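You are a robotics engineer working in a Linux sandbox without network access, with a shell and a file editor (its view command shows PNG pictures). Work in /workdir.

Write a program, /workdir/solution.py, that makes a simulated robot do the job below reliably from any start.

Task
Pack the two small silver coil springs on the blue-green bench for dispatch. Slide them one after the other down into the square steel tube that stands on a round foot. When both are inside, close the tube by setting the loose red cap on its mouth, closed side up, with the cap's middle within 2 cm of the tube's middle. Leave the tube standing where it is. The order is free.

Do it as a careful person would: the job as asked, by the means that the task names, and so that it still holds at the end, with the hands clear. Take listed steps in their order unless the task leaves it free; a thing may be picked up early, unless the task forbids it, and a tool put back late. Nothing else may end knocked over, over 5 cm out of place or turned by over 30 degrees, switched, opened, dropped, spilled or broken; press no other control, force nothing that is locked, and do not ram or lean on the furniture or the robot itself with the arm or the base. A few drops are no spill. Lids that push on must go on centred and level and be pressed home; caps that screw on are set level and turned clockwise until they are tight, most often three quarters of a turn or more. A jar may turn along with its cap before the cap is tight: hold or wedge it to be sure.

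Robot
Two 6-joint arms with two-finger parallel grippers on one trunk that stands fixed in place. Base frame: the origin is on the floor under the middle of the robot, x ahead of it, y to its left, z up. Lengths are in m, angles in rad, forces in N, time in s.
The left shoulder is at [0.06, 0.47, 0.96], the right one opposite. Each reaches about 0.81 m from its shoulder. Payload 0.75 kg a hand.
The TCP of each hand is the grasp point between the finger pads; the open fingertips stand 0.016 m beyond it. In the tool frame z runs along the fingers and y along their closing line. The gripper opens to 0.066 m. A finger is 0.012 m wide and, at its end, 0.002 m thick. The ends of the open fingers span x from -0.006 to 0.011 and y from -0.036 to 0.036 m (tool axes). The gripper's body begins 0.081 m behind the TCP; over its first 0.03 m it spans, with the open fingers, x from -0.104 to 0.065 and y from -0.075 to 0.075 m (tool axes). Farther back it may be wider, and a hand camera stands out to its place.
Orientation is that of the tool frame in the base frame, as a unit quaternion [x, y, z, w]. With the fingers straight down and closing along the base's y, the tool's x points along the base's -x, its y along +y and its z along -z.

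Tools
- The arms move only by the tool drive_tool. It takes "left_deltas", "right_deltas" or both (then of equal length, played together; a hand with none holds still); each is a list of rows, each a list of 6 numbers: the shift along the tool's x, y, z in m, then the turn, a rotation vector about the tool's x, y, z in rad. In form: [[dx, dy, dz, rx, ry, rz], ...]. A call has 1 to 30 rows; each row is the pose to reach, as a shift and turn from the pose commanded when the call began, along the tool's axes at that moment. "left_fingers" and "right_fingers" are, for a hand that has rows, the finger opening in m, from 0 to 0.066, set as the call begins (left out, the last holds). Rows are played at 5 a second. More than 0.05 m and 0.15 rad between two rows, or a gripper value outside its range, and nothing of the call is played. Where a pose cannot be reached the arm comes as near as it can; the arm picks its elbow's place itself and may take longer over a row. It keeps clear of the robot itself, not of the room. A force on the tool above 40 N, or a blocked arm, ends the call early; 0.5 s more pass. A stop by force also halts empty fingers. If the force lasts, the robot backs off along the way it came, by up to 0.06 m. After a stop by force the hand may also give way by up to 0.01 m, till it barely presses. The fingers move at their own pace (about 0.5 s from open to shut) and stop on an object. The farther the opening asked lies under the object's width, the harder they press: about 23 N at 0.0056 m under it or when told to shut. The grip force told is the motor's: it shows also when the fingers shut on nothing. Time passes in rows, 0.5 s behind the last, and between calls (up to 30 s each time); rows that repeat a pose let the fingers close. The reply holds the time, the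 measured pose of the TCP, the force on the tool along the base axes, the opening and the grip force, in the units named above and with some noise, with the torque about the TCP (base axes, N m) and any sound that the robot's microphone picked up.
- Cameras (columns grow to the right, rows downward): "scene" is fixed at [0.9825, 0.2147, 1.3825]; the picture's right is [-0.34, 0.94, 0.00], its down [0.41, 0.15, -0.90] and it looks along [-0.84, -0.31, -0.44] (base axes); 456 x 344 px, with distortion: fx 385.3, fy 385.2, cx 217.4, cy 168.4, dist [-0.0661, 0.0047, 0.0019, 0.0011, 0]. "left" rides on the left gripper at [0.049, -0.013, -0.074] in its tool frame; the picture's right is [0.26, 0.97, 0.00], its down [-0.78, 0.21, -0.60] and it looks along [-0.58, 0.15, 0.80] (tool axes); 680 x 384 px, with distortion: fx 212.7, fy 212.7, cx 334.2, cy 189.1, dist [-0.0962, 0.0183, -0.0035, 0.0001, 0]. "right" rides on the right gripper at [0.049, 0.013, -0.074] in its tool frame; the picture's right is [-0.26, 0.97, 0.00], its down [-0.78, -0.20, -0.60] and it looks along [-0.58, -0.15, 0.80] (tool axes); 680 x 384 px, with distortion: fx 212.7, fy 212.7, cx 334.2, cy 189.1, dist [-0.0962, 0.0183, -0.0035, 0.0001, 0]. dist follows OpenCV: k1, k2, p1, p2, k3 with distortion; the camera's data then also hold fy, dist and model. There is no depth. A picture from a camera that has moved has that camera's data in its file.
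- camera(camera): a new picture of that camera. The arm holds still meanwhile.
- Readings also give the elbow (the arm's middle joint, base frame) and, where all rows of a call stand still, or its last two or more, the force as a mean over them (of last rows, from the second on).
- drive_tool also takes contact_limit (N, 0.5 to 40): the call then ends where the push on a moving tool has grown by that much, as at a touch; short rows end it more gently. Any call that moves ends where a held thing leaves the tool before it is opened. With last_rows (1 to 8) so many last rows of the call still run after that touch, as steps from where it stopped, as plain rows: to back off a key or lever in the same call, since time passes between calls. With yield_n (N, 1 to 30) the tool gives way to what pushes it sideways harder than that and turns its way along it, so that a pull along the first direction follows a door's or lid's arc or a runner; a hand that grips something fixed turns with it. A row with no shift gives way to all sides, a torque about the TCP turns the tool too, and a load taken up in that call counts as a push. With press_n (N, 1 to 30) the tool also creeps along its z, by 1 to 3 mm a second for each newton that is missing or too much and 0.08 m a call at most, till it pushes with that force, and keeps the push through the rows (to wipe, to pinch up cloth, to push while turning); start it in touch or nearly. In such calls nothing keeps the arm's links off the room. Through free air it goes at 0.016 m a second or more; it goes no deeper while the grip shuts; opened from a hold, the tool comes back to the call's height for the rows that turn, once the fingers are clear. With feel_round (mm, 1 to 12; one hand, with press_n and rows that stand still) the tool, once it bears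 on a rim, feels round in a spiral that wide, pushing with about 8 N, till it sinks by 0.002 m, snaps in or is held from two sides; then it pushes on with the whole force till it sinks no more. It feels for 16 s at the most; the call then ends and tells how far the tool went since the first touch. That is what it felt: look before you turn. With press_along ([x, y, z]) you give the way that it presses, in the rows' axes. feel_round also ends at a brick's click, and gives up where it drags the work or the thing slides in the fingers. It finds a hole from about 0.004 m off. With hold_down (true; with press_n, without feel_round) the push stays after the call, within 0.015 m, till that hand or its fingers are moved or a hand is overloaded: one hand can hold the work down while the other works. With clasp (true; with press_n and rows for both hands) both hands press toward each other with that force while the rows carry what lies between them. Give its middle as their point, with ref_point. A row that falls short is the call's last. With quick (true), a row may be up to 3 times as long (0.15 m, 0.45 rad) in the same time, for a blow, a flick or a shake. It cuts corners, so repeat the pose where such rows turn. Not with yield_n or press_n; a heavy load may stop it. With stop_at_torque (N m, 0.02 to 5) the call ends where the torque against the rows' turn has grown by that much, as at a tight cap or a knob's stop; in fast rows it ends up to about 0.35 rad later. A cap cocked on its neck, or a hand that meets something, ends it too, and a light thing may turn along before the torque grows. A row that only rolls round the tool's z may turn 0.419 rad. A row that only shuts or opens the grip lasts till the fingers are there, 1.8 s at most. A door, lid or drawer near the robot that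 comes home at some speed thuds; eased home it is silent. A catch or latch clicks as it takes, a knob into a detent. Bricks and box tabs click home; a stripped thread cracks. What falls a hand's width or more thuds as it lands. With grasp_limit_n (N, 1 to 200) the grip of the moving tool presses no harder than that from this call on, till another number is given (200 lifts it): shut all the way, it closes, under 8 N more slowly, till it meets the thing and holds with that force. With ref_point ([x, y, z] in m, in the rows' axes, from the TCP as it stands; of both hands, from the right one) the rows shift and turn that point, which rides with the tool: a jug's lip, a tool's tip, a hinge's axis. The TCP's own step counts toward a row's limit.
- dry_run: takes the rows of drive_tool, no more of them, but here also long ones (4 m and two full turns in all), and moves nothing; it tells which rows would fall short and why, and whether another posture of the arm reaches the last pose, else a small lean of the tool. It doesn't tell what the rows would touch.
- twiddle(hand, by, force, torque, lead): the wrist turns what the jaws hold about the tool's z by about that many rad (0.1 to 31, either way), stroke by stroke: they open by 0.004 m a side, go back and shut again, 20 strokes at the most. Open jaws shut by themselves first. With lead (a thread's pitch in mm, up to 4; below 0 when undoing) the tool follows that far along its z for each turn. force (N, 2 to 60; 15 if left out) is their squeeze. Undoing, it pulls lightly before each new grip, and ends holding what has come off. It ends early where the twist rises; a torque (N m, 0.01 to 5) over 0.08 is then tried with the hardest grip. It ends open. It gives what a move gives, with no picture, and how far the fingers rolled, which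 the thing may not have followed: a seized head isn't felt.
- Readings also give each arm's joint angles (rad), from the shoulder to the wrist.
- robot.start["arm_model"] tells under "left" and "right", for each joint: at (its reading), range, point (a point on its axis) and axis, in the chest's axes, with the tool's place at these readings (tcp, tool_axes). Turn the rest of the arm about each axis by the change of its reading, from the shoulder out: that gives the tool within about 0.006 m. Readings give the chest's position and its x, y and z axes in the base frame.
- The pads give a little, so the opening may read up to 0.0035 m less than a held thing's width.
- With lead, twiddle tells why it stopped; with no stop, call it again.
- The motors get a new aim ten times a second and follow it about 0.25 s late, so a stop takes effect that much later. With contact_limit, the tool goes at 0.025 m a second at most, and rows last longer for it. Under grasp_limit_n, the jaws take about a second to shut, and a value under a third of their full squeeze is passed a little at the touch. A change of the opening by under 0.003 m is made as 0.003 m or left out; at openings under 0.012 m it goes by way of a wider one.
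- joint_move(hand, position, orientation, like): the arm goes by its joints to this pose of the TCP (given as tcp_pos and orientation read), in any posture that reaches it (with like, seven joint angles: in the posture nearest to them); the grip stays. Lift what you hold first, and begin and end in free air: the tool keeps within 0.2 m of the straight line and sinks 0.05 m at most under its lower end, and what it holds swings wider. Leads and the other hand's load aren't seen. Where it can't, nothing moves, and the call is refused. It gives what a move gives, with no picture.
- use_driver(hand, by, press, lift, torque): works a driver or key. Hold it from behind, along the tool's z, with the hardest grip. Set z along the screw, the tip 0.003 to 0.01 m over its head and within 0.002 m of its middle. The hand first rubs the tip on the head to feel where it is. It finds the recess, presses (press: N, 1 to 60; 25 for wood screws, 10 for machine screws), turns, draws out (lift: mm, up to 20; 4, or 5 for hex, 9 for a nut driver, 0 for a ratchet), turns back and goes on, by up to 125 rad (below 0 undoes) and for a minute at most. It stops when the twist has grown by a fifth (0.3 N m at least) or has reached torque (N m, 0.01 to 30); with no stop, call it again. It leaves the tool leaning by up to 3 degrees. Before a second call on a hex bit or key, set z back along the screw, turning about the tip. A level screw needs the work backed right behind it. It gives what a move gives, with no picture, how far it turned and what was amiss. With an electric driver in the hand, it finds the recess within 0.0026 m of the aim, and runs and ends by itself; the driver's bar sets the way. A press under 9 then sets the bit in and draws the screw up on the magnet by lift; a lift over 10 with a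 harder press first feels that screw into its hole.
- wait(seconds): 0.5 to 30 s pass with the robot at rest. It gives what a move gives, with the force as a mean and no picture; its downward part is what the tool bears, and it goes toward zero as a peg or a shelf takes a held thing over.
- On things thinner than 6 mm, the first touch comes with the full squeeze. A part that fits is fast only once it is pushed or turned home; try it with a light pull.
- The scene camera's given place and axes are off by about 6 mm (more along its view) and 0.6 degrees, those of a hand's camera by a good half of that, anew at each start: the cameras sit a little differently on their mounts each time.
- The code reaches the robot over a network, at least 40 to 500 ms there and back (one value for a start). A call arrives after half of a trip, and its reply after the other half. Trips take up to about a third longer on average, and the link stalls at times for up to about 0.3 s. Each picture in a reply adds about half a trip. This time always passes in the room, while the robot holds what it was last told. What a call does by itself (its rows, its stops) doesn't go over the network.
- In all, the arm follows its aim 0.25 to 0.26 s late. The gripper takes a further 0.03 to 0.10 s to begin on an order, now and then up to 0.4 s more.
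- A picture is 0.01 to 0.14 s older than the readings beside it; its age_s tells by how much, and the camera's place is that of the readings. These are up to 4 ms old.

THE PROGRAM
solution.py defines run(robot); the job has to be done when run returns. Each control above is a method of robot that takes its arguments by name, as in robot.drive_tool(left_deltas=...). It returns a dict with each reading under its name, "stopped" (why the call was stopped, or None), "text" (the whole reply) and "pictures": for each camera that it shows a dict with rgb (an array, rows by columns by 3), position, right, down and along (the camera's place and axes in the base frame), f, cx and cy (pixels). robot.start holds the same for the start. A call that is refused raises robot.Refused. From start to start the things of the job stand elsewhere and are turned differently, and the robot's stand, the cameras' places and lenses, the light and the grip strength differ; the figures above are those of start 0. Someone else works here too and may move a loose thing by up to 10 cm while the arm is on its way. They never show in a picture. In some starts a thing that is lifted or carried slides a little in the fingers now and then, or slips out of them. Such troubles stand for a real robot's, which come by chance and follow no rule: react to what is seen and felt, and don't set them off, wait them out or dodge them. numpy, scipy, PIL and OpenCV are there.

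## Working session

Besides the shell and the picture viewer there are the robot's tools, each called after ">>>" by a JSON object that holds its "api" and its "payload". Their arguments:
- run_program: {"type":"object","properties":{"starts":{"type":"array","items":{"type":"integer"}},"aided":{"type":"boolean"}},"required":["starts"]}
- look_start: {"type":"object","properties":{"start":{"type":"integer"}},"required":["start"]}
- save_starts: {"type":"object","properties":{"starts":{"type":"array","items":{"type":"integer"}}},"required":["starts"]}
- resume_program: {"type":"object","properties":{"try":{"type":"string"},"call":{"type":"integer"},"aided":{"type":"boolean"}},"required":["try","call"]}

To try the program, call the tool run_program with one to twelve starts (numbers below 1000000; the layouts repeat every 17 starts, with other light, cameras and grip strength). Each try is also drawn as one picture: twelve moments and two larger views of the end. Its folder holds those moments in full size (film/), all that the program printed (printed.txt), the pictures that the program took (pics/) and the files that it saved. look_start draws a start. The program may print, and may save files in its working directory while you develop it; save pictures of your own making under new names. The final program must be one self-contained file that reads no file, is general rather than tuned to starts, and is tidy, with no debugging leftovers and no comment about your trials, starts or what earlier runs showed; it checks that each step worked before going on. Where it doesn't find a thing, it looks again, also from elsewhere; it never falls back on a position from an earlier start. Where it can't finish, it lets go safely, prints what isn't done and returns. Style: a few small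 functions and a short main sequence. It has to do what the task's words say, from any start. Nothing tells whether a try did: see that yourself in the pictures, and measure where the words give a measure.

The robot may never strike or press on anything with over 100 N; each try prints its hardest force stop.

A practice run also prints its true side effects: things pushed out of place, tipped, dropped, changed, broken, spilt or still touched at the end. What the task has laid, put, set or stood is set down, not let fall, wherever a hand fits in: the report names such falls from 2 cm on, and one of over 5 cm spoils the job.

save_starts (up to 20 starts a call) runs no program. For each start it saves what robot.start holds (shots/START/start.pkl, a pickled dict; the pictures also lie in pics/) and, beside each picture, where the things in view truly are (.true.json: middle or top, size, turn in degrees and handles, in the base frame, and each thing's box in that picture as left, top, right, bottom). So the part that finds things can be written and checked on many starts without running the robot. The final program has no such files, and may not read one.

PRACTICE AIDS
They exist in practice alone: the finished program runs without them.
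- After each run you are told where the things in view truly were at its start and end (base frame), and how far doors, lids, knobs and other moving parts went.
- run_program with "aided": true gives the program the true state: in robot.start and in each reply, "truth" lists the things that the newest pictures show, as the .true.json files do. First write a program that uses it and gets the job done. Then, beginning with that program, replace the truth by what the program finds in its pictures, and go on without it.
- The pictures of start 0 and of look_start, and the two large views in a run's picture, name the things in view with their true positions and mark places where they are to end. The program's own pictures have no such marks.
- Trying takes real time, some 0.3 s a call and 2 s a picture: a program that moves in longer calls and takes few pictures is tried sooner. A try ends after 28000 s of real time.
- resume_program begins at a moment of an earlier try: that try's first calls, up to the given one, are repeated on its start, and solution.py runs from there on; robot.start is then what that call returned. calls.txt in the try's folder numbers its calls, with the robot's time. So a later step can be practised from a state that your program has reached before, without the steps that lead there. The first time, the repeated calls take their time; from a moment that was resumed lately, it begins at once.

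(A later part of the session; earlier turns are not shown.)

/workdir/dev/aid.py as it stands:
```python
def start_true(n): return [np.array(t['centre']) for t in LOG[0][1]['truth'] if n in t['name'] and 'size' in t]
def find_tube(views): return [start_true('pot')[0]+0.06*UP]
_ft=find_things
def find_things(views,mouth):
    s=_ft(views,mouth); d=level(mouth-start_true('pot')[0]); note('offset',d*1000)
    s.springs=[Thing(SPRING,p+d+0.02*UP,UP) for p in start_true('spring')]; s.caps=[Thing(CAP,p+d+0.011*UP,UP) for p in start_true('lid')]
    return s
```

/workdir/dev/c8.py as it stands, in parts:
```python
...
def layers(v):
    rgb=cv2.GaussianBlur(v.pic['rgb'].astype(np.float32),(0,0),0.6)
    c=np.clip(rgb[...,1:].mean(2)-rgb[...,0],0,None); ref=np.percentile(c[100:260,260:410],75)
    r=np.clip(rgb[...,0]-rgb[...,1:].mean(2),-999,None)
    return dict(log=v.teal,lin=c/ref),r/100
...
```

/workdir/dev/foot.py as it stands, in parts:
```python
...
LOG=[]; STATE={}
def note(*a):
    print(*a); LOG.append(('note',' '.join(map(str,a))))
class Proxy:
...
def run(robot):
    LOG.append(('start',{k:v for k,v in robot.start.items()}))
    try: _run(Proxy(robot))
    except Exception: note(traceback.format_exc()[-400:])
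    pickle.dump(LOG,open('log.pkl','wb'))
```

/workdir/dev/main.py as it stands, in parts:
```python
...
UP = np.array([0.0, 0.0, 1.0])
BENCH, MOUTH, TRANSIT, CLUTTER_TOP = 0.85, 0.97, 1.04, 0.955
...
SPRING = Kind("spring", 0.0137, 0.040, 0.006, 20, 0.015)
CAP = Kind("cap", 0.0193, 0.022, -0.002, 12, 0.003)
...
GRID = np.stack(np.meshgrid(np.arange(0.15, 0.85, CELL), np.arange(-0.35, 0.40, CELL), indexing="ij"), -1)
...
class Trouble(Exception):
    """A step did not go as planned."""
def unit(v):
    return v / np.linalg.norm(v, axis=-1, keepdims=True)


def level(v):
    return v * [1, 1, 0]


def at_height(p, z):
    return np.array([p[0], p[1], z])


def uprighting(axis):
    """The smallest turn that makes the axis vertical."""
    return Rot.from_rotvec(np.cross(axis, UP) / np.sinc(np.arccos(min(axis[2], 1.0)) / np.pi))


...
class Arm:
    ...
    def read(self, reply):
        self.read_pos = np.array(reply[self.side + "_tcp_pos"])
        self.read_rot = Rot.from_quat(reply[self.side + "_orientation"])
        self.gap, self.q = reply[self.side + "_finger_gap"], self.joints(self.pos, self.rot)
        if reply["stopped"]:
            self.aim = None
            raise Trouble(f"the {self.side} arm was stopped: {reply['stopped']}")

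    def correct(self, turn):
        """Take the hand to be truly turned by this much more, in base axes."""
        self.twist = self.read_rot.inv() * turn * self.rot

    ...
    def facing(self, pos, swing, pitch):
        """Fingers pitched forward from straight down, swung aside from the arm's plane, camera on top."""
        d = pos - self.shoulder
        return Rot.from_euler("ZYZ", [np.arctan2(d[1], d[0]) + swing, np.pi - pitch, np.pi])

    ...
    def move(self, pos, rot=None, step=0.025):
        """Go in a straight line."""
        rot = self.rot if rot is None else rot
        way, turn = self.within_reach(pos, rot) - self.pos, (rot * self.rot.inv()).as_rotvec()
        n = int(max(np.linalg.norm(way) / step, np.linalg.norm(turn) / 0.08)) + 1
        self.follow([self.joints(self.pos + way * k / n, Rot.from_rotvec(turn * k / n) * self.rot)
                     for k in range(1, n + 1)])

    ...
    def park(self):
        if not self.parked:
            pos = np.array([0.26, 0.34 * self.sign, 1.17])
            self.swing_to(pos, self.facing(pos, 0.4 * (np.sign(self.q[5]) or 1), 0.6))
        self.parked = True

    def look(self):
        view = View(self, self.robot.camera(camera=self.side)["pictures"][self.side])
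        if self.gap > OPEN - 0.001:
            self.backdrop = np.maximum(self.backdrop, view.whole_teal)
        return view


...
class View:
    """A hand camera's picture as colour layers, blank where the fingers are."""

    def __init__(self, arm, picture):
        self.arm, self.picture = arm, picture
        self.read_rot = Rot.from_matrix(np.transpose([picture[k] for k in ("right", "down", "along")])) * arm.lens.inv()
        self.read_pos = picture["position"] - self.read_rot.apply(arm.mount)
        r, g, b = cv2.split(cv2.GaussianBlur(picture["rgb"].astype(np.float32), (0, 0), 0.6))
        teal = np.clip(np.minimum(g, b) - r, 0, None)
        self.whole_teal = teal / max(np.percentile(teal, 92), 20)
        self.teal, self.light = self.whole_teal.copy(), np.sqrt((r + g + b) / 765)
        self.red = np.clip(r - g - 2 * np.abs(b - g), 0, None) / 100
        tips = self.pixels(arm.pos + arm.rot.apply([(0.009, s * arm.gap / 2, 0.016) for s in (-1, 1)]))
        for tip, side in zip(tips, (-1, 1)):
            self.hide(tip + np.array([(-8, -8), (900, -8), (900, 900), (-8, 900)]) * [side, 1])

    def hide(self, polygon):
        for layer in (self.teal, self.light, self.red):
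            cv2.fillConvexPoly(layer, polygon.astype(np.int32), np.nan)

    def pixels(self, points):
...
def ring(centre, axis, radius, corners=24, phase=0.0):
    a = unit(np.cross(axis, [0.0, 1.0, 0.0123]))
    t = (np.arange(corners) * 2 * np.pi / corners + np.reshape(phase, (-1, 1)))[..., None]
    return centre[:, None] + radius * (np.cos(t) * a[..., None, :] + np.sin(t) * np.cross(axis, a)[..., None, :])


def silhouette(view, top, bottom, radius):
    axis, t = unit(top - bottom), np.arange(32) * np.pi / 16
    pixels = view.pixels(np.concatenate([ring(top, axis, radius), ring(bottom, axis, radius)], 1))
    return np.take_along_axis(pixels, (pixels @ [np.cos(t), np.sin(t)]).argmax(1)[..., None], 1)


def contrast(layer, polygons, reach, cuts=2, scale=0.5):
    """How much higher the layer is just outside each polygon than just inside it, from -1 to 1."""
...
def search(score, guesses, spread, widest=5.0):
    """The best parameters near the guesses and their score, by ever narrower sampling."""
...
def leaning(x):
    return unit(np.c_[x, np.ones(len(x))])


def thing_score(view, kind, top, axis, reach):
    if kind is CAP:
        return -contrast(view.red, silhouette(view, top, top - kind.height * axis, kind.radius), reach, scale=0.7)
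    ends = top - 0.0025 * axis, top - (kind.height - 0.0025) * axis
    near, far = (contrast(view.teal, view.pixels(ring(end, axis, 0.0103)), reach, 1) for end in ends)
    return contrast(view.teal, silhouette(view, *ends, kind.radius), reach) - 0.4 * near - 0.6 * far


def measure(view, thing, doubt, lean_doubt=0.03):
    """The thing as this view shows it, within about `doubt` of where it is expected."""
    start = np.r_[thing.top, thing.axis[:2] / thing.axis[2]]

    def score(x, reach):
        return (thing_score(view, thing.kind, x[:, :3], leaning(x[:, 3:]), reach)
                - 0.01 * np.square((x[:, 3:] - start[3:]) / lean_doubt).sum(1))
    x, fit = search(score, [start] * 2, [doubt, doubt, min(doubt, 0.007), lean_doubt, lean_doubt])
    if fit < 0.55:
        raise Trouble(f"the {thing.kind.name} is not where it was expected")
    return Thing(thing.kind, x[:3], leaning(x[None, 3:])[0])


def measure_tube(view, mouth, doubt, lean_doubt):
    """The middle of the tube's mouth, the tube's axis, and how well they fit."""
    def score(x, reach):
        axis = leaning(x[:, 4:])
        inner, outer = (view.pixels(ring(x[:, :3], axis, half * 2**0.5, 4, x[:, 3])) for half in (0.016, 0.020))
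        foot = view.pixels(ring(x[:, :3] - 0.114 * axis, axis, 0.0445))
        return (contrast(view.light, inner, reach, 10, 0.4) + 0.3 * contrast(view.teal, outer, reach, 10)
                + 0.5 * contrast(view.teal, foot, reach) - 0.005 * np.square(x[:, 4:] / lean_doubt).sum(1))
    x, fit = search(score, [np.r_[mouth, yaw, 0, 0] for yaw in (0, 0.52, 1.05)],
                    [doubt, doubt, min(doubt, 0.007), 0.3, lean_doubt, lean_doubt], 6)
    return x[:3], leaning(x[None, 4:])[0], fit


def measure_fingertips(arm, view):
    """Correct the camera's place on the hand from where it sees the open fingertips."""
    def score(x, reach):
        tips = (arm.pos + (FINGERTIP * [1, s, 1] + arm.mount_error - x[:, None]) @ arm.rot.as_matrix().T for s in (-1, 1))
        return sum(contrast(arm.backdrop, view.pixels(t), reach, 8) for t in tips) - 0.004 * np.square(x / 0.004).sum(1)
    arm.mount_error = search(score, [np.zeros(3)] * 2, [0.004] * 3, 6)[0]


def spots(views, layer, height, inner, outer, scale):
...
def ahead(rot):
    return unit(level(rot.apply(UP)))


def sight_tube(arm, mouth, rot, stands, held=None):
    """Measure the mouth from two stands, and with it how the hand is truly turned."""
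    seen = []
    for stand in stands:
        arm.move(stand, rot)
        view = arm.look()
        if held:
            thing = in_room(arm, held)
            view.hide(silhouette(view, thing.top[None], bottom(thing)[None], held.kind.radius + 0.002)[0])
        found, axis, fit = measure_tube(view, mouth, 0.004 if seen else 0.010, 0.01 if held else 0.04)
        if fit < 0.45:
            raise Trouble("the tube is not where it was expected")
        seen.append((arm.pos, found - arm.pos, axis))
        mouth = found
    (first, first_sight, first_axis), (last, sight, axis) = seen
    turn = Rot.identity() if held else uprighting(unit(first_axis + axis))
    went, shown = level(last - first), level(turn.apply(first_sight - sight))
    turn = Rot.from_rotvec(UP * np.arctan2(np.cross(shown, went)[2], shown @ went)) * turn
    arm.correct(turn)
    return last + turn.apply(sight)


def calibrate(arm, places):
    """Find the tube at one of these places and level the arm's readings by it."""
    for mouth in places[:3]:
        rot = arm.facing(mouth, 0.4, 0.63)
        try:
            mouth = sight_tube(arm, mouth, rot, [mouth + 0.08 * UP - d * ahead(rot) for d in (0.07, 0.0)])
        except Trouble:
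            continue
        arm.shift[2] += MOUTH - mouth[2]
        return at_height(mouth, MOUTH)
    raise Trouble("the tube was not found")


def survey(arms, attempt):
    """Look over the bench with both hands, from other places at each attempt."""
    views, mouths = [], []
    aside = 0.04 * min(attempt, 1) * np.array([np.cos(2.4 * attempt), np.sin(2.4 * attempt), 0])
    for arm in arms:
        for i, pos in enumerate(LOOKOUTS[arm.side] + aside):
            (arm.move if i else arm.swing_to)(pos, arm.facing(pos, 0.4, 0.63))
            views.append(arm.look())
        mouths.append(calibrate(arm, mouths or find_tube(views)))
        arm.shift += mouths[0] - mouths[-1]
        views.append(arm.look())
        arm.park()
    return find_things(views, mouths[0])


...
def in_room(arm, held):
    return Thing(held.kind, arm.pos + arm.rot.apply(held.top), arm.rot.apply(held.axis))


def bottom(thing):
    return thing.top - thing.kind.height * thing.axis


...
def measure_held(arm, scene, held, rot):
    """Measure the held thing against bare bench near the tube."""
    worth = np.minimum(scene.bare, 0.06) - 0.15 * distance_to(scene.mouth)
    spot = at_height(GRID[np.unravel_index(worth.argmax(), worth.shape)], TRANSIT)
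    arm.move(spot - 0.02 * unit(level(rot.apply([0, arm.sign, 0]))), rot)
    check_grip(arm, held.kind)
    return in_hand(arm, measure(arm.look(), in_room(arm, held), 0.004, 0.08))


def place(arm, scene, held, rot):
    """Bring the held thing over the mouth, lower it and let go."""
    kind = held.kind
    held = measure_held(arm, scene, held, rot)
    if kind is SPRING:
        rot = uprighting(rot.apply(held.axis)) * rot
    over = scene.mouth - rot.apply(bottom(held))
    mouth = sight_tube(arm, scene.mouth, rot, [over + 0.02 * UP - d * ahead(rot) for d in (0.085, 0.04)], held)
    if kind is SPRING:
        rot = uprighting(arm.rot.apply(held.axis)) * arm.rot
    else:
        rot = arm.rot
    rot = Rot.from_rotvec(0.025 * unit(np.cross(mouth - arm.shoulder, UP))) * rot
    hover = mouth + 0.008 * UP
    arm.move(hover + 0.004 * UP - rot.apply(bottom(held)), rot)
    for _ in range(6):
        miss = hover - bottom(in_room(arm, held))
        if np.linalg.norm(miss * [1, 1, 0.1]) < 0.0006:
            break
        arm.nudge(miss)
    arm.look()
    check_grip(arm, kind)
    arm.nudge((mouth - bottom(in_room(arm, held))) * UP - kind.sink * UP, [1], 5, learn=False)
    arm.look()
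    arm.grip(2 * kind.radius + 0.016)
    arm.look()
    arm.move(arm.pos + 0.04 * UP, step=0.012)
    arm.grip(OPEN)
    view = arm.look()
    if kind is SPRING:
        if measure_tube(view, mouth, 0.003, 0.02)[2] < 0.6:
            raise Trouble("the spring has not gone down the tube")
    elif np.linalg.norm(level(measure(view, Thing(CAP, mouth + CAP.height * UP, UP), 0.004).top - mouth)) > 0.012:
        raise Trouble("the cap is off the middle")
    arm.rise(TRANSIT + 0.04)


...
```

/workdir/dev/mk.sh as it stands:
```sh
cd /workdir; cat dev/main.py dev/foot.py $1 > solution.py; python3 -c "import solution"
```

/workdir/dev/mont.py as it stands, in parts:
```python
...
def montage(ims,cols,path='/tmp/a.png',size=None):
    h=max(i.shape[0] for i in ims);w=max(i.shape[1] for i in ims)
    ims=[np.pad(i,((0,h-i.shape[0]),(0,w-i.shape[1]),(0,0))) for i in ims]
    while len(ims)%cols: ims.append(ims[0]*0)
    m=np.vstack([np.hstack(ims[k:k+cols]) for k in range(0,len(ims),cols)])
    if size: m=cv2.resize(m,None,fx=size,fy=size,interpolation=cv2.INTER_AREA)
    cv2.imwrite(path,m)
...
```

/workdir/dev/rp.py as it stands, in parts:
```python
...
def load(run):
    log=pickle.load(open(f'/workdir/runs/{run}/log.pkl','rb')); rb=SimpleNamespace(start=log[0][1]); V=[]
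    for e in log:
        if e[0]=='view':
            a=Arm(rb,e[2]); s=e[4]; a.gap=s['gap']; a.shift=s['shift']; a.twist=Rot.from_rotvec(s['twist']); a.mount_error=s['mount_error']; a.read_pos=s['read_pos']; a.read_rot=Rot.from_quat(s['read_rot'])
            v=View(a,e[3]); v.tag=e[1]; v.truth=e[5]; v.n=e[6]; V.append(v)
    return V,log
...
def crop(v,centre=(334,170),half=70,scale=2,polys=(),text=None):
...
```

View /tmp/a.png

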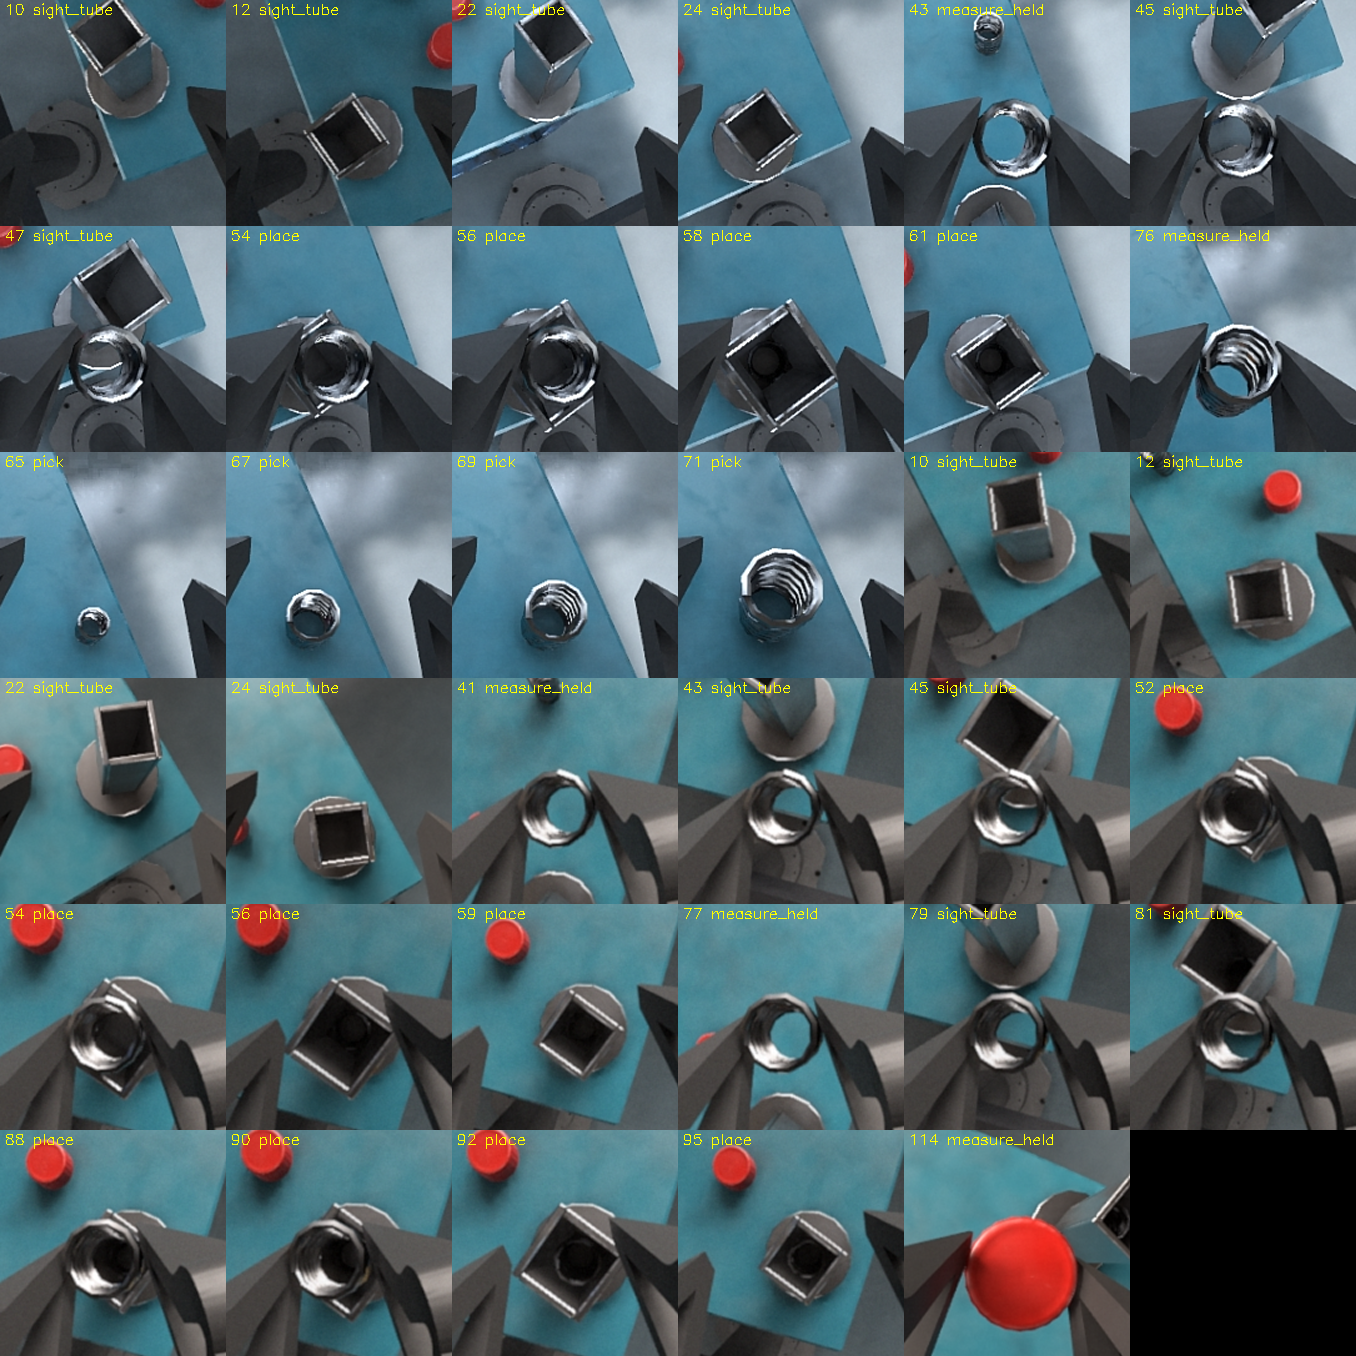

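```bash
cd /workdir; python3 - <<'E'
import sys; sys.path[:0]=['dev']
from rp import *
ims=[]
V,_=load('007_start0'); W,_=load('007_start3')
print([t for t in V[-1].truth if 'spring' in t['name']])
for v,p,l in [(V[-2],[539.1,-74.7,897.2],[-6.6,9]),(V[-3],[538.6,-74.4,896.4],[-4.8,6.6]),(V[-1],[443,-38.4,1052.1],[-.1,.9]),([v for v in W if v.n==41][0],[472.3,-104.5,1047.2],[-3.4,-2.4])]:
    top=np.array([p])/1000; ax=leaning(np.radians([l])); e=top-.0025*ax,top-.0375*ax
    P=[silhouette(v,*e,.0137)]+[v.pixels(ring(x,ax,.0103)) for x in e]; c=v.pixels(top[0])
    ims.append(crop(v,c,55,3,P))
    t=np.nan_to_num(v.teal,nan=0.3); v.picture=dict(v.picture,rgb=np.dstack([np.clip(t*200,0,255).astype(np.uint8)]*3)); ims.append(crop(v,c,55,3))
montage(ims,4)
E
```

```text
[{'name': 'medium coil spring', 'centre': [0.367, -0.013, 0.884], 'size': [0.028, 0.028, 0.04], 'yaw': -139.0, 'tilt': 0, 'foot_top_z': [0.864, 0.904]}, {'name': 'medium coil spring', 'centre': [0.45, -0.044, 1.022], 'size': [0.028, 0.028, 0.04], 'yaw': 82.0, 'tilt': 0, 'foot_top_z': [1.002, 1.042]}]
```

View /tmp/a.png

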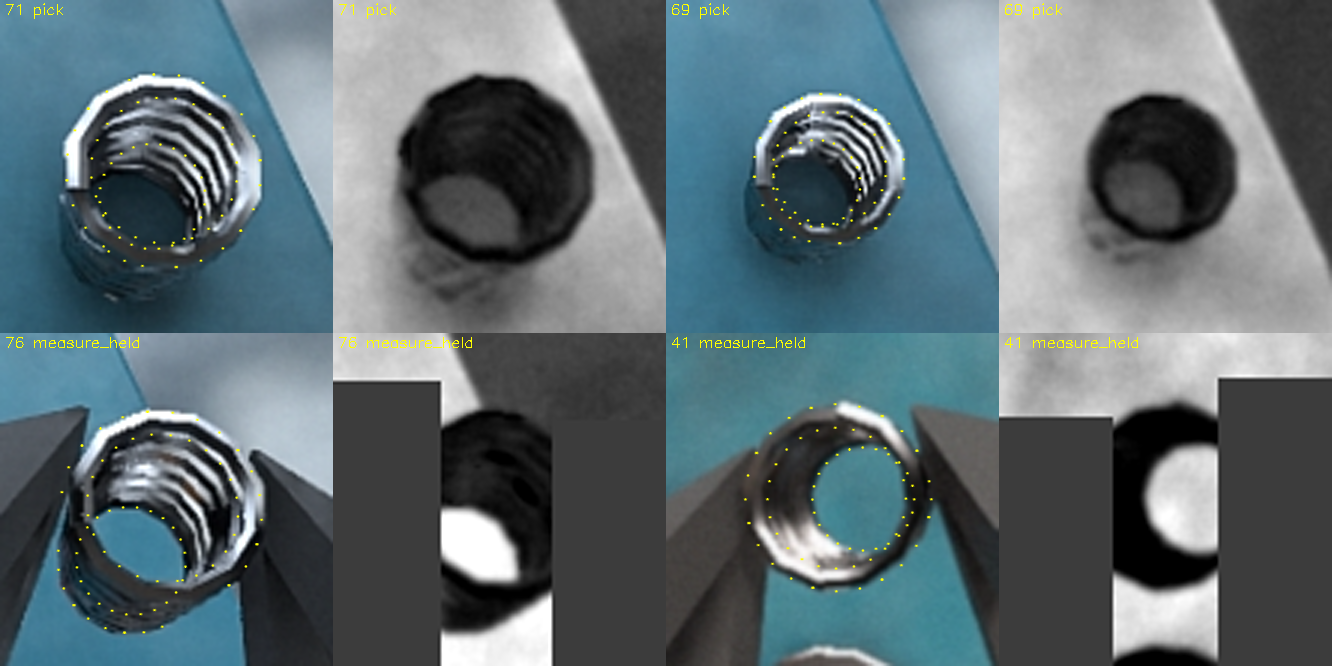

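```bash
cd /workdir; cat > dev/ed.py <<'E'
import re
def sub(old,new,path='/workdir/dev/main.py'):
    s=open(path).read(); assert s.count(old)==1,(s.count(old),old); open(path,'w').write(s.replace(old,new))
def fn(name,new,path='/workdir/dev/main.py'):
    """replace a top-level def/class"""
    s=open(path).read(); m=re.search(r'^(def|class) '+name+r'\b.*?(?=^\S|\Z)',s,re.S|re.M); assert m,name
    new=new.strip('\n'); open(path,'w').write((s[:m.start()]+(new+'\n\n\n' if new else '')+s[m.end():]).rstrip('\n')+'\n')
E
python3 - <<'E'
import sys; sys.path[:0]=['dev']
from ed import *
sub('''        self.whole_teal = teal / max(np.percentile(teal, 92), 20)
        self.teal, self.light = self.whole_teal.copy(), np.sqrt((r + g + b) / 765)
        self.red = np.clip(r - g - 2 * np.abs(b - g), 0, None) / 100
        tips = self.pixels(arm.pos + arm.rot.apply([(0.009, s * arm.gap / 2, 0.016) for s in (-1, 1)]))
        for tip, side in zip(tips, (-1, 1)):
            self.hide(tip + np.array([(-8, -8), (900, -8), (900, 900), (-8, 900)]) * [side, 1])

    def hide(self, polygon):
        for layer in (self.teal, self.light, self.red):
            cv2.fillConvexPoly(layer, polygon.astype(np.int32), np.nan)
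''','''        self.teal = teal / max(np.percentile(teal, 92), 20)
        self.red = np.clip(r - g - 2 * np.abs(b - g), 0, None) / 100
        self.light = np.sqrt((r + g + b) / 765)

    def without_hand(self, held=None):
        """Blank out the fingers and what they hold."""
        arm = self.arm
        tips = self.pixels(arm.pos + arm.rot.apply([(0.009, s * arm.gap / 2, 0.016) for s in (-1, 1)]))
        hidden = [tip + np.array([(-8, -8), (900, -8), (900, 900), (-8, 900)]) * [s, 1] for tip, s in zip(tips, (-1, 1))]
        if held:
            thing = in_room(arm, held)
            hidden.append(silhouette(self, thing.top[None], bottom(thing)[None], held.kind.radius + 0.0015)[0])
        for polygon in hidden:
            for layer in (self.teal, self.red, self.light):
                cv2.fillConvexPoly(layer, polygon.astype(np.int32), np.nan)
        return self
''')
sub('"""A hand camera\'s picture as colour layers, blank where the fingers are."""','"""A hand camera\'s picture as colour layers."""')
sub('view.whole_teal','view.teal')
fn('thing_score','''
def thing_score(view, kind, top, axis, reach):
    if kind is CAP:
        return -contrast(view.red, silhouette(view, top, top - kind.height * axis, kind.radius), reach, scale=0.7)
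    rings = (0.0025, kind.radius, 1.0), (0.0025, 0.0103, -0.4), (0.0375, kind.radius, 0.3), (0.0375, 0.0103, -0.7)
    return sum(weight * contrast(view.teal, view.pixels(ring(top - depth * axis, axis, radius)), reach, 1)
               for depth, radius, weight in rings)
''')
sub('''    arm.mount_error = search(score, [np.zeros(3)] * 2, [0.004] * 3, 6)[0]
''','''    error = search(score, [np.zeros(3)] * 2, [0.004] * 3, 6)[0]
    arm.shift, arm.mount_error = arm.shift - arm.rot.apply(error - arm.mount_error), error
''')
fn('sight_tube','''
def sight_tube(arm, mouth, rot, held=None):
    """Measure the mouth on the way to it, and by it how the hand is truly tilted and turned."""
    low = rot.apply(bottom(held)) if held else -0.04 * UP
    arm.move(mouth + 0.022 * UP - 0.085 * ahead(rot) - low, rot)
    mouth, axis = measure_tube(arm.look().without_hand(held), mouth, 0.010, 0.04)
    first, first_sight = arm.pos, uprighting(axis).apply(mouth - arm.pos)
    arm.correct(uprighting(axis))
    mouth = first + first_sight
    arm.move(mouth + 0.010 * UP - 0.033 * ahead(rot) - low, rot, 0.015)
    sight = measure_tube(arm.look().without_hand(held), mouth, 0.003, 0.005)[0] - arm.pos
    went, shown = level(arm.pos - first), level(first_sight - sight)
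    turn = Rot.from_rotvec(UP * np.arctan2(np.cross(shown, went)[2], shown @ went))
    arm.correct(turn)
    return arm.pos + turn.apply(sight)
''')
sub('''    return x[:3], leaning(x[None, 4:])[0], fit
''','''    if fit < 0.45:
        raise Trouble("the tube's open mouth is not where it was expected")
    return x[:3], leaning(x[None, 4:])[0]
''')
sub("x[:, :3] - 0.114 * axis","x[:, :3] - 0.118 * axis")
sub('''        rot = arm.facing(mouth, 0.4, 0.63)
        try:
            mouth = sight_tube(arm, mouth, rot, [mouth + 0.08 * UP - d * ahead(rot) for d in (0.07, 0.0)])
''','''        try:
            mouth = sight_tube(arm, mouth, arm.facing(mouth, 0.4, 0.63))
''')
sub('''            views.append(arm.look())
        mouths''','''            views.append(arm.look().without_hand())
        mouths''')
sub('''        views.append(arm.look())
        arm.park()''','''        arm.move(mouths[0] + 0.12 * UP)
        views.append(arm.look().without_hand())
        arm.park()''')
sub('''    spot = at_height(GRID[np.unravel_index(worth.argmax(), worth.shape)], TRANSIT)
    arm.move(spot - 0.02 * unit(level(rot.apply([0, arm.sign, 0]))), rot)
''','''    spot = at_height(GRID[np.unravel_index(worth.argmax(), worth.shape)], TRANSIT)
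    eye = rot.apply(arm.mount)
    ray = rot.apply(held.top) - eye
    arm.move(spot - level(eye - ray * (TRANSIT + eye[2] - BENCH) / ray[2]), rot)
''')
sub('''    over = scene.mouth - rot.apply(bottom(held))
    mouth = sight_tube(arm, scene.mouth, rot, [over + 0.02 * UP - d * ahead(rot) for d in (0.085, 0.04)], held)
    if kind is SPRING:
        rot = uprighting(arm.rot.apply(held.axis)) * arm.rot
    else:
        rot = arm.rot
    rot = Rot.from_rotvec(0.025 * unit(np.cross(mouth - arm.shoulder, UP))) * rot
    hover = mouth + 0.008 * UP
    arm.move(hover + 0.004 * UP - rot.apply(bottom(held)), rot)
''','''    mouth = sight_tube(arm, scene.mouth, Rot.from_rotvec(0.02 * unit(np.cross(scene.mouth - arm.shoulder, UP))) * rot, held)
    hover = mouth + 0.007 * UP
    arm.move(arm.pos + hover + 0.002 * UP - bottom(in_room(arm, held)), step=0.012)
''')
sub('''        if measure_tube(view, mouth, 0.003, 0.02)[2] < 0.6:
            raise Trouble("the spring has not gone down the tube")
''','''        measure_tube(view, mouth, 0.003, 0.04)
''')
sub("    if fit < 0.55:","    if fit < 0.4:")
sub("    print(*a); LOG","    LOG",'dev/foot.py')
sub("    except Exception: note(traceback.format_exc()[-400:])","    except Exception as e: note(traceback.format_exc()); print('FAIL',STATE['n'],repr(e))",'dev/foot.py')
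E
sh dev/mk.sh dev/aid.py
```

```text
(no output)
```

>>> {"api": "run_program", "payload": {"starts": [0,1,2,3,4,5,6,7], "aided": true}}

```text
start 0: the program ran to its end; ended at 85 s after 58 calls; force stops 1, the hardest at 40 N; side effects: rawspring is still touched; picture: runs/008_start0/film.png
truly, at the start (base frame, m): medium coil spring middle [0.465, 0.117, 0.87], turned -85.0 degrees; rod pot middle [0.365, -0.013, 0.91], turned -165.0 degrees; medium coil spring middle [0.545, -0.079, 0.87], turned 84.0 degrees; lid middle [0.48, 0.04, 0.861], turned 0.0 degrees; empty small spool middle [0.505, 0.23, 0.9], turned -134.0 degrees
truly, at the end (base frame, m): medium coil spring middle [0.371, 0.005, 0.986], turned 14.0 degrees; rod pot middle [0.364, -0.013, 0.91], turned -168.0 degrees; medium coil spring middle [0.545, -0.079, 0.87], turned 84.0 degrees; lid middle [0.48, 0.04, 0.861], turned 0.0 degrees; empty small spool middle [0.505, 0.23, 0.9], turned -134.0 degrees; empty small spool middle [0.62, 0.23, 0.9], turned -167.0 degrees
truly, parts that move: hand winder supply pin turns from 0 (shut) to 360 (open) degrees: 0 at the start, 0 to 0 on the way, 0 at the end; hand winder reset button slides from 0 (shut) to 4 (open) mm: -0 at the start, -0 to -0 on the way, -0 at the end; hand winder crank handle turns from 0 (shut) to 360 (open) degrees: 0 at the start, 0 to 0 on the way, 0 at the end
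FAIL 58 Trouble('the right arm was stopped: stopped in row 7 (right hand): the force on the tool passed its limit at 40 N (the readings are from after the stop); the commanded pose is now the measured one')

start 1: the program ran to its end; ended at 104 s after 81 calls; force stops 1, the hardest at 40 N; side effects: rawspring is still touched; picture: runs/008_start1/film.png
truly, at the start (base frame, m): medium coil spring middle [0.502, 0.092, 0.87], turned -168.0 degrees; rod pot middle [0.429, 0.0, 0.91], turned 79.0 degrees; medium coil spring middle [0.543, -0.038, 0.87], turned -153.0 degrees; lid middle [0.53, 0.04, 0.861], turned 0.0 degrees; empty small spool middle [0.555, 0.23, 0.9], turned -134.0 degrees
truly, at the end (base frame, m): medium coil spring middle [0.427, 0.002, 0.884], turned -162.0 degrees; rod pot middle [0.429, 0.0, 0.91], turned 79.0 degrees; medium coil spring middle [0.508, -0.022, 1.018], turned -160.0 degrees; lid middle [0.53, 0.04, 0.861], turned 0.0 degrees; empty small spool middle [0.555, 0.23, 0.9], turned -134.0 degrees; small wire spool middle [0.52, 0.505, 1.027], turned 102.0 degrees; empty small spool middle [0.67, 0.23, 0.9], turned -167.0 degrees; hand winder supply pin middle [0.52, 0.505, 0.963], turned to 0.0 degrees (shut 0.0, open 360.0); rag middle [0.817, 0.229, 0.851], its own corners [[0.764, 0.16, 0.851], [0.872, 0.168, 0.851], [0.869, 0.296, 0.851], [0.761, 0.288, 0.851]], 100% lying open
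truly, parts that move: hand winder supply pin turns from 0 (shut) to 360 (open) degrees: 0 at the start, 0 to 0 on the way, 0 at the end; hand winder reset button slides from 0 (shut) to 4 (open) mm: -0 at the start, -0 to -0 on the way, -0 at the end; hand winder crank handle turns from 0 (shut) to 360 (open) degrees: 0 at the start, 0 to 0 on the way, 0 at the end
FAIL 81 Trouble('the right arm was stopped: stopped in row 3 (right hand): the force on the tool passed its limit at 40 N (the readings are from after the stop); the commanded pose is now the measured one')

start 2: the program ran to its end; ended at 47 s after 34 calls; force stops 1, the hardest at 44 N; side effects: none; picture: runs/008_start2/film.png
truly, at the start (base frame, m): medium coil spring middle [0.33, 0.166, 0.87], turned 71.0 degrees; rod pot middle [0.393, -0.02, 0.91], turned -41.0 degrees; medium coil spring middle [0.607, 0.014, 0.87], turned 153.0 degrees; lid middle [0.43, 0.09, 0.861], turned 0.0 degrees; empty small spool middle [0.455, 0.28, 0.9], turned -134.0 degrees; empty small spool middle [0.57, 0.28, 0.9], turned -167.0 degrees; small wire spool middle [0.42, 0.555, 1.027], turned 102.0 degrees; hand winder supply pin middle [0.42, 0.555, 0.963], turned to 0.0 degrees (shut 0.0, open 360.0)
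truly, at the end (base frame, m): medium coil spring middle [0.33, 0.166, 0.87], turned 71.0 degrees; rod pot middle [0.395, -0.014, 0.91], turned -44.0 degrees; medium coil spring middle [0.607, 0.014, 0.87], turned 153.0 degrees; lid middle [0.43, 0.09, 0.861], turned 0.0 degrees; empty small spool middle [0.455, 0.28, 0.9], turned -134.0 degrees; empty small spool middle [0.57, 0.28, 0.9], turned -167.0 degrees; small wire spool middle [0.42, 0.555, 1.027], turned 102.0 degrees; hand winder supply pin middle [0.42, 0.555, 0.963], turned to 0.0 degrees (shut 0.0, open 360.0); hand winder reset button middle [0.55, 0.455, 0.91], slid to -0.0 (shut 0.0, open 0.004); hand winder crank handle middle [0.64, 0.425, 0.891], turned to 0.0 degrees (shut 0.0, open 360.0); rag middle [0.717, 0.279, 0.851], its own corners [[0.664, 0.21, 0.851], [0.772, 0.218, 0.851], [0.769, 0.346, 0.851], [0.661, 0.338, 0.851]], 100% lying open
truly, parts that move: hand winder supply pin turns from 0 (shut) to 360 (open) degrees: 0 at the start, 0 to 0 on the way, 0 at the end; hand winder reset button slides from 0 (shut) to 4 (open) mm: -0 at the start, -0 to -0 on the way, -0 at the end; hand winder crank handle turns from 0 (shut) to 360 (open) degrees: 0 at the start, 0 to 0 on the way, 0 at the end
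FAIL 34 Trouble('the right arm was stopped: stopped in row 3 (right hand): the force on the tool passed its limit at 44 N (the readings are from after the stop); the commanded pose is now the measured one')

start 3: the program ran to its end; ended at 167 s after 128 calls; force stops 0; side effects: none; picture: runs/008_start3/film.png
truly, at the start (base frame, m): medium coil spring middle [0.332, 0.101, 0.87], turned 29.0 degrees; rod pot middle [0.364, -0.104, 0.91], turned 158.0 degrees; medium coil spring middle [0.587, -0.037, 0.87], turned 121.0 degrees; lid middle [0.43, -0.01, 0.861], turned 0.0 degrees; empty small spool middle [0.455, 0.18, 0.9], turned -134.0 degrees; empty small spool middle [0.57, 0.18, 0.9], turned -167.0 degrees; small wire spool middle [0.42, 0.455, 1.027], turned 102.0 degrees; hand winder supply pin middle [0.42, 0.455, 0.963], turned to 0.0 degrees (shut 0.0, open 360.0); hand winder reset button middle [0.55, 0.355, 0.91], slid to -0.0 (shut 0.0, open 0.004)
truly, at the end (base frame, m): rod pot middle [0.367, -0.103, 0.91], turned 158.0 degrees; lid middle [0.368, -0.104, 0.981], turned -14.0 degrees; small wire spool middle [0.42, 0.455, 1.027], turned 102.0 degrees; hand winder supply pin middle [0.42, 0.455, 0.963], turned to 0.0 degrees (shut 0.0, open 360.0); empty small spool middle [0.455, 0.18, 0.9], turned -134.0 degrees; hand winder reset button middle [0.55, 0.355, 0.91], slid to -0.0 (shut 0.0, open 0.004); hand winder take-up pin middle [0.62, 0.455, 0.964], turned to 0.0 degrees (shut 0.0, open 360.0); empty small spool middle [0.57, 0.18, 0.9], turned -167.0 degrees
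truly, parts that move: hand winder supply pin turns from 0 (shut) to 360 (open) degrees: 0 at the start, 0 to 0 on the way, 0 at the end; hand winder reset button slides from 0 (shut) to 4 (open) mm: -0 at the start, -0 to -0 on the way, -0 at the end; hand winder take-up pin turns from 0 (shut) to 360 (open) degrees: 0 at the start, 0 to 0 on the way, 0 at the end; hand winder crank handle turns from 0 (shut) to 360 (open) degrees: 0 at the start, 0 to 0 on the way, 0 at the end

start 4: the program ran to its end; ended at 113 s after 79 calls; force stops 0; side effects: rawspring is still touched; picture: runs/008_start4/film.png
truly, at the start (base frame, m): medium coil spring middle [0.469, 0.071, 0.87], turned -156.0 degrees; rod pot middle [0.47, -0.104, 0.91], turned -114.0 degrees; medium coil spring middle [0.563, -0.051, 0.87], turned 101.0 degrees; lid middle [0.48, -0.01, 0.861], turned 0.0 degrees; empty small spool middle [0.505, 0.18, 0.9], turned -134.0 degrees; small wire spool middle [0.47, 0.455, 1.027], turned 102.0 degrees; empty small spool middle [0.62, 0.18, 0.9], turned -167.0 degrees
truly, at the end (base frame, m): rod pot middle [0.47, -0.104, 0.91], turned -114.0 degrees; medium coil spring middle [0.45, -0.128, 0.992], turned 66.0 degrees; lid middle [0.48, -0.01, 0.861], turned 0.0 degrees; small wire spool middle [0.47, 0.455, 1.027], turned 102.0 degrees; hand winder supply pin middle [0.47, 0.455, 0.963], turned to 0.0 degrees (shut 0.0, open 360.0); empty small spool middle [0.505, 0.18, 0.9], turned -134.0 degrees; empty small spool middle [0.62, 0.18, 0.9], turned -167.0 degrees; hand winder reset button middle [0.6, 0.355, 0.91], slid to -0.0 (shut 0.0, open 0.004)
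truly, parts that move: hand winder supply pin turns from 0 (shut) to 360 (open) degrees: 0 at the start, 0 to 0 on the way, 0 at the end; hand winder reset button slides from 0 (shut) to 4 (open) mm: -0 at the start, -0 to -0 on the way, -0 at the end; hand winder crank handle turns from 0 (shut) to 360 (open) degrees: 0 at the start, 0 to 0 on the way, 0 at the end; hand winder take-up pin turns from 0 (shut) to 360 (open) degrees: 0 at the start, 0 to 0 on the way, 0 at the end; setter bench shims drawer slides from 0 (shut) to 392 (open) mm: 0 at the start, 0 to 0 on the way, 0 at the end
FAIL 79 Trouble("the tube's open mouth is not where it was expected")

start 5: the program ran to its end; ended at 123 s after 79 calls; force stops 0; side effects: rawspring is still touched; picture: runs/008_start5/film.png
truly, at the start (base frame, m): medium coil spring middle [0.435, 0.048, 0.87], turned -178.0 degrees; rod pot middle [0.438, -0.057, 0.91], turned -111.0 degrees; medium coil spring middle [0.665, -0.108, 0.87], turned -35.0 degrees; lid middle [0.53, -0.01, 0.861], turned 0.0 degrees; empty small spool middle [0.555, 0.18, 0.9], turned -134.0 degrees
truly, at the end (base frame, m): medium coil spring middle [0.439, -0.059, 0.884], turned -157.0 degrees; rod pot middle [0.438, -0.057, 0.91], turned -111.0 degrees; medium coil spring middle [0.412, -0.076, 0.997], turned -25.0 degrees; lid middle [0.53, -0.01, 0.861], turned 0.0 degrees; small wire spool middle [0.52, 0.455, 1.027], turned 102.0 degrees; empty small spool middle [0.555, 0.18, 0.9], turned -134.0 degrees; hand winder supply pin middle [0.52, 0.455, 0.963], turned to 0.0 degrees (shut 0.0, open 360.0); empty small spool middle [0.67, 0.18, 0.9], turned -167.0 degrees
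truly, parts that move: hand winder supply pin turns from 0 (shut) to 360 (open) degrees: 0 at the start, 0 to 0 on the way, 0 at the end; hand winder reset button slides from 0 (shut) to 4 (open) mm: -0 at the start, -0 to -0 on the way, -0 at the end; hand winder crank handle turns from 0 (shut) to 360 (open) degrees: 0 at the start, 0 to 0 on the way, 0 at the end; setter bench shims drawer slides from 0 (shut) to 392 (open) mm: 0 at the start, 0 to 0 on the way, 0 at the end
FAIL 79 Trouble("the tube's open mouth is not where it was expected")

start 6: the program ran to its end; ended at 43 s after 28 calls; force stops 0; side effects: none; picture: runs/008_start6/film.png
truly, at the start (base frame, m): medium coil spring middle [0.376, 0.202, 0.87], turned -175.0 degrees; rod pot middle [0.42, -0.063, 0.91], turned 37.0 degrees; medium coil spring middle [0.55, 0.019, 0.87], turned 77.0 degrees; lid middle [0.48, 0.04, 0.861], turned 0.0 degrees; empty small spool middle [0.505, 0.23, 0.9], turned -134.0 degrees; small wire spool middle [0.47, 0.505, 1.027], turned 102.0 degrees
truly, at the end (base frame, m): medium coil spring middle [0.376, 0.202, 0.87], turned -175.0 degrees; rod pot middle [0.42, -0.063, 0.91], turned 37.0 degrees; medium coil spring middle [0.55, 0.019, 0.87], turned 77.0 degrees; lid middle [0.48, 0.04, 0.861], turned 0.0 degrees; small wire spool middle [0.47, 0.505, 1.027], turned 102.0 degrees; empty small spool middle [0.505, 0.23, 0.9], turned -134.0 degrees
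truly, parts that move: hand winder supply pin turns from 0 (shut) to 360 (open) degrees: 0 at the start, 0 to 0 on the way, 0 at the end; hand winder reset button slides from 0 (shut) to 4 (open) mm: -0 at the start, -0 to -0 on the way, -0 at the end; hand winder crank handle turns from 0 (shut) to 360 (open) degrees: 0 at the start, 0 to 0 on the way, 0 at the end
FAIL 28 Trouble('there is no room to take the spring')

start 7: the program ran to its end; ended at 112 s after 77 calls; force stops 0; side effects: rawspring is still touched; picture: runs/008_start7/film.png
truly, at the start (base frame, m): medium coil spring middle [0.504, 0.144, 0.87], turned -109.0 degrees; rod pot middle [0.436, -0.024, 0.91], turned -13.0 degrees; medium coil spring middle [0.609, 0.012, 0.87], turned -114.0 degrees; lid middle [0.53, 0.09, 0.861], turned 0.0 degrees; empty small spool middle [0.555, 0.28, 0.9], turned -134.0 degrees
truly, at the end (base frame, m): medium coil spring middle [0.433, -0.025, 0.978], turned -122.0 degrees; rod pot middle [0.436, -0.024, 0.91], turned -13.0 degrees; medium coil spring middle [0.402, -0.004, 1.005], turned -119.0 degrees; lid middle [0.53, 0.09, 0.861], turned 0.0 degrees; empty small spool middle [0.555, 0.28, 0.9], turned -134.0 degrees; empty small spool middle [0.67, 0.28, 0.9], turned -167.0 degrees
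truly, parts that move: hand winder supply pin turns from 0 (shut) to 360 (open) degrees: 0 at the start, 0 to 0 on the way, 0 at the end; setter bench shims drawer slides from 0 (shut) to 392 (open) mm: 0 at the start, 0 to 0 on the way, 0 at the end
FAIL 77 Trouble("the tube's open mouth is not where it was expected")
```

```bash
cd /workdir; python3 - <<'E'
import sys; sys.path[:0]=['dev']
from rp import *
for r,k in(('008_start0',9),('008_start1',5),('008_start2',5),('008_start4',3),('008_start7',14)):
    log=pickle.load(open(f'runs/{r}/log.pkl','rb')); print(r)
    for e in [e for e in log if e[0] in('call','note')][-k-4:-1]:
        if e[0]=='note': print(e[1][:150])
        else:
            s='left' if 'left_deltas' in e[2] or e[2].get('hand')=='left' else 'right'; rp=e[3]
            print('   ',e[1][:5],s[0],len(e[2].get(s+'_deltas',[])),np.array(rp[s+'_tcp_pos'])*1000,'F',rp[s+'_force'],rp[s+'_finger_gap'])
E
```

```text
008_start0
  fit 47 sight_tube measure_tube 0.96 [362.7  -5.7 965.3] [-30.5  -0.9  -2.2]
    drive r 6 [ 357.5  -45.1 1002.2] F [-8.3, -6.8, -4.5] 0.0268
  fit 49 sight_tube measure_tube 0.48 [364.5   6.5 937.7] [-30.8  -0.   -0. ]
    drive r 7 [368.5   1.1 989.2] F [-3.6, -6.2, 4.8] 0.0266
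    drive r 3 [368.   -0.3 988.7] F [-3.5, -6.7, 9.5] 0.0266
    drive r 3 [368.5  -1.2 987.8] F [-7.8, -12.4, 10.9] 0.0265
    drive r 3 [369.3   0.7 987.6] F [-2.7, -6.3, 16.3] 0.0265
    drive r 3 [369.9   1.2 982.5] F [-4.1, -9.6, 16.4] 0.0263
    drive r 3 [370.7   2.4 982.6] F [-9.9, -13.1, 14.6] 0.026
    drive r 3 [370.2   3.2 981.6] F [-1.2, -4.4, 16.9] 0.026
   TRUE place spring [ 5. 14. 16.] tilt 100
    drive r 7 [370.9   7.7 982.4] F [-1.4, 0.0, 0.5] 0.0259
008_start1
    drive r 5 [542.1 -41.6 887. ] F [-11.6, -5.7, -1.4] 0.066
  fit 75 pick measure 1.21 [546.7 -40.6 893.8] [1.1 0.3]
    drive r 3 [544.7 -43.1 886.9] F [-13.9, -8.3, -0.9] 0.066
    drive r 3 [544.4 -42.6 887.9] F [-20.6, -13.1, -3.2] 0.066
    drive r 2 [544.7 -42.4 888.6] F [-20.6, -13.1, -1.2] 0.0268
    drive r 5 [545.1 -42.7 908. ] F [0.9, -0.1, -4.3] 0.0268
    drive r 8 [ 526.7  -54.4 1043.6] F [-9.5, -5.5, -4.4] 0.0268
    drive r 8 [ 508.4  -27.9 1038.7] F [-22.0, -18.0, -11.6] 0.0268
008_start2
offset [-0.8 -2.3  0. ]
    joint r 0 [ 305.2  122.1 1069.7] F [-14.6, -24.7, -8.0] 0.066
    drive r 5 [ 318.1  144.7 1019. ] F [3.5, 4.5, 1.4] 0.066
  fit 31 pick measure_fingertips 0.99 [-1.7  2.4  1.5] []
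  fit 31 pick measure 1.08 [330.5 162.3 887.8] [ 0.7 -3.3]
    drive r 5 [331.6 159.8 981.3] F [1.3, 4.3, 17.8] 0.066
  fit 33 pick measure 1.17 [330.5 162.4 889.3] [ 2.  -3.3]
    drive r 5 [332.6 164.1 985.5] F [1.1, 3.7, -0.2] 0.066
008_start4
    drive r 10 [ 384.8 -125.1 1043. ] F [5.4, 3.2, 0.1] 0.026
  fit 75 measure_held measure 0.71 [ 387.3 -131.7 1056.7] [ 2.8 -9. ]
    drive r 5 [ 422.1 -171.1 1018.6] F [-6.4, -1.3, -5.9] 0.026
  fit 77 sight_tube measure_tube 1.01 [ 469.8 -100.7  963.9] [22.2  0.2 -0.7]
    drive r 6 [ 448.7 -125.8  999.2] F [-2.6, -0.8, -1.4] 0.026
  fit 79 sight_tube measure_tube 0.39 [ 469.6 -103.6  968.1] [22.3 -0.   0. ]
008_start7
  fit 62 pick measure_fingertips 1.20 [-0.2  3.5  1.9] []
  fit 62 pick measure 0.90 [605.3  17.2 879.9] [-1.6  2.7]
    drive l 6 [603.4  10.8 945.4] F [13.4, -13.2, 4.6] 0.0658
  fit 64 pick measure 1.17 [606.   17.9 888.2] [0.1 1.2]
    drive l 4 [606.4  13.8 913.9] F [-4.2, 3.7, -0.9] 0.0658
  fit 66 pick measure 1.14 [606.7  17.2 888.2] [0.2 1.4]
    drive l 5 [605.2  12.3 882.6] F [-5.3, 6.3, -0.3] 0.0658
  fit 68 pick measure 1.04 [607.4  17.  889.5] [0.1 2.1]
    drive l 2 [605.2  11.9 883.1] F [-6.2, 5.9, 0.4] 0.0268
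    drive l 5 [604.3  13.  904. ] F [21.9, -21.8, 1.3] 0.0268
    drive l 8 [ 583.    33.2 1035.5] F [-1.8, 2.3, -4.8] 0.0268
    drive l 6 [ 497.9   56.4 1044.8] F [5.6, -7.2, -0.8] 0.0268
  fit 73 measure_held measure 1.40 [ 499.1   60.5 1051.5] [0.1 2.3]
    drive l 8 [ 357.9   19.6 1029.2] F [-0.8, 3.5, -3.6] 0.0268
  fit 75 sight_tube measure_tube 0.63 [429.7 -17.  972.7] [32.3 -0.  -0.1]
    drive l 6 [ 398.5   -3.4 1017.3] F [-3.9, 9.0, -4.6] 0.0268
  fit 77 sight_tube measure_tube 0.36 [438.5 -22.7 964.1] [50.3  0.   0. ]
```

```bash
cd /workdir; ls runs/008_start1/film | tail -4; python3 - <<'E'
import sys,glob; sys.path[:0]=['dev']
from rp import *
ims=[]
for r in(0,1,2):
    f=sorted(glob.glob(f'runs/008_start{r}/film/*'))
    ims+=[cv2.resize(cv2.imread(x),(450,340)) for x in f[-3:]]
montage(ims,3)
E
```

```text
08_77s.png
09_88s.png
10_94s.png
11_104s.png
```

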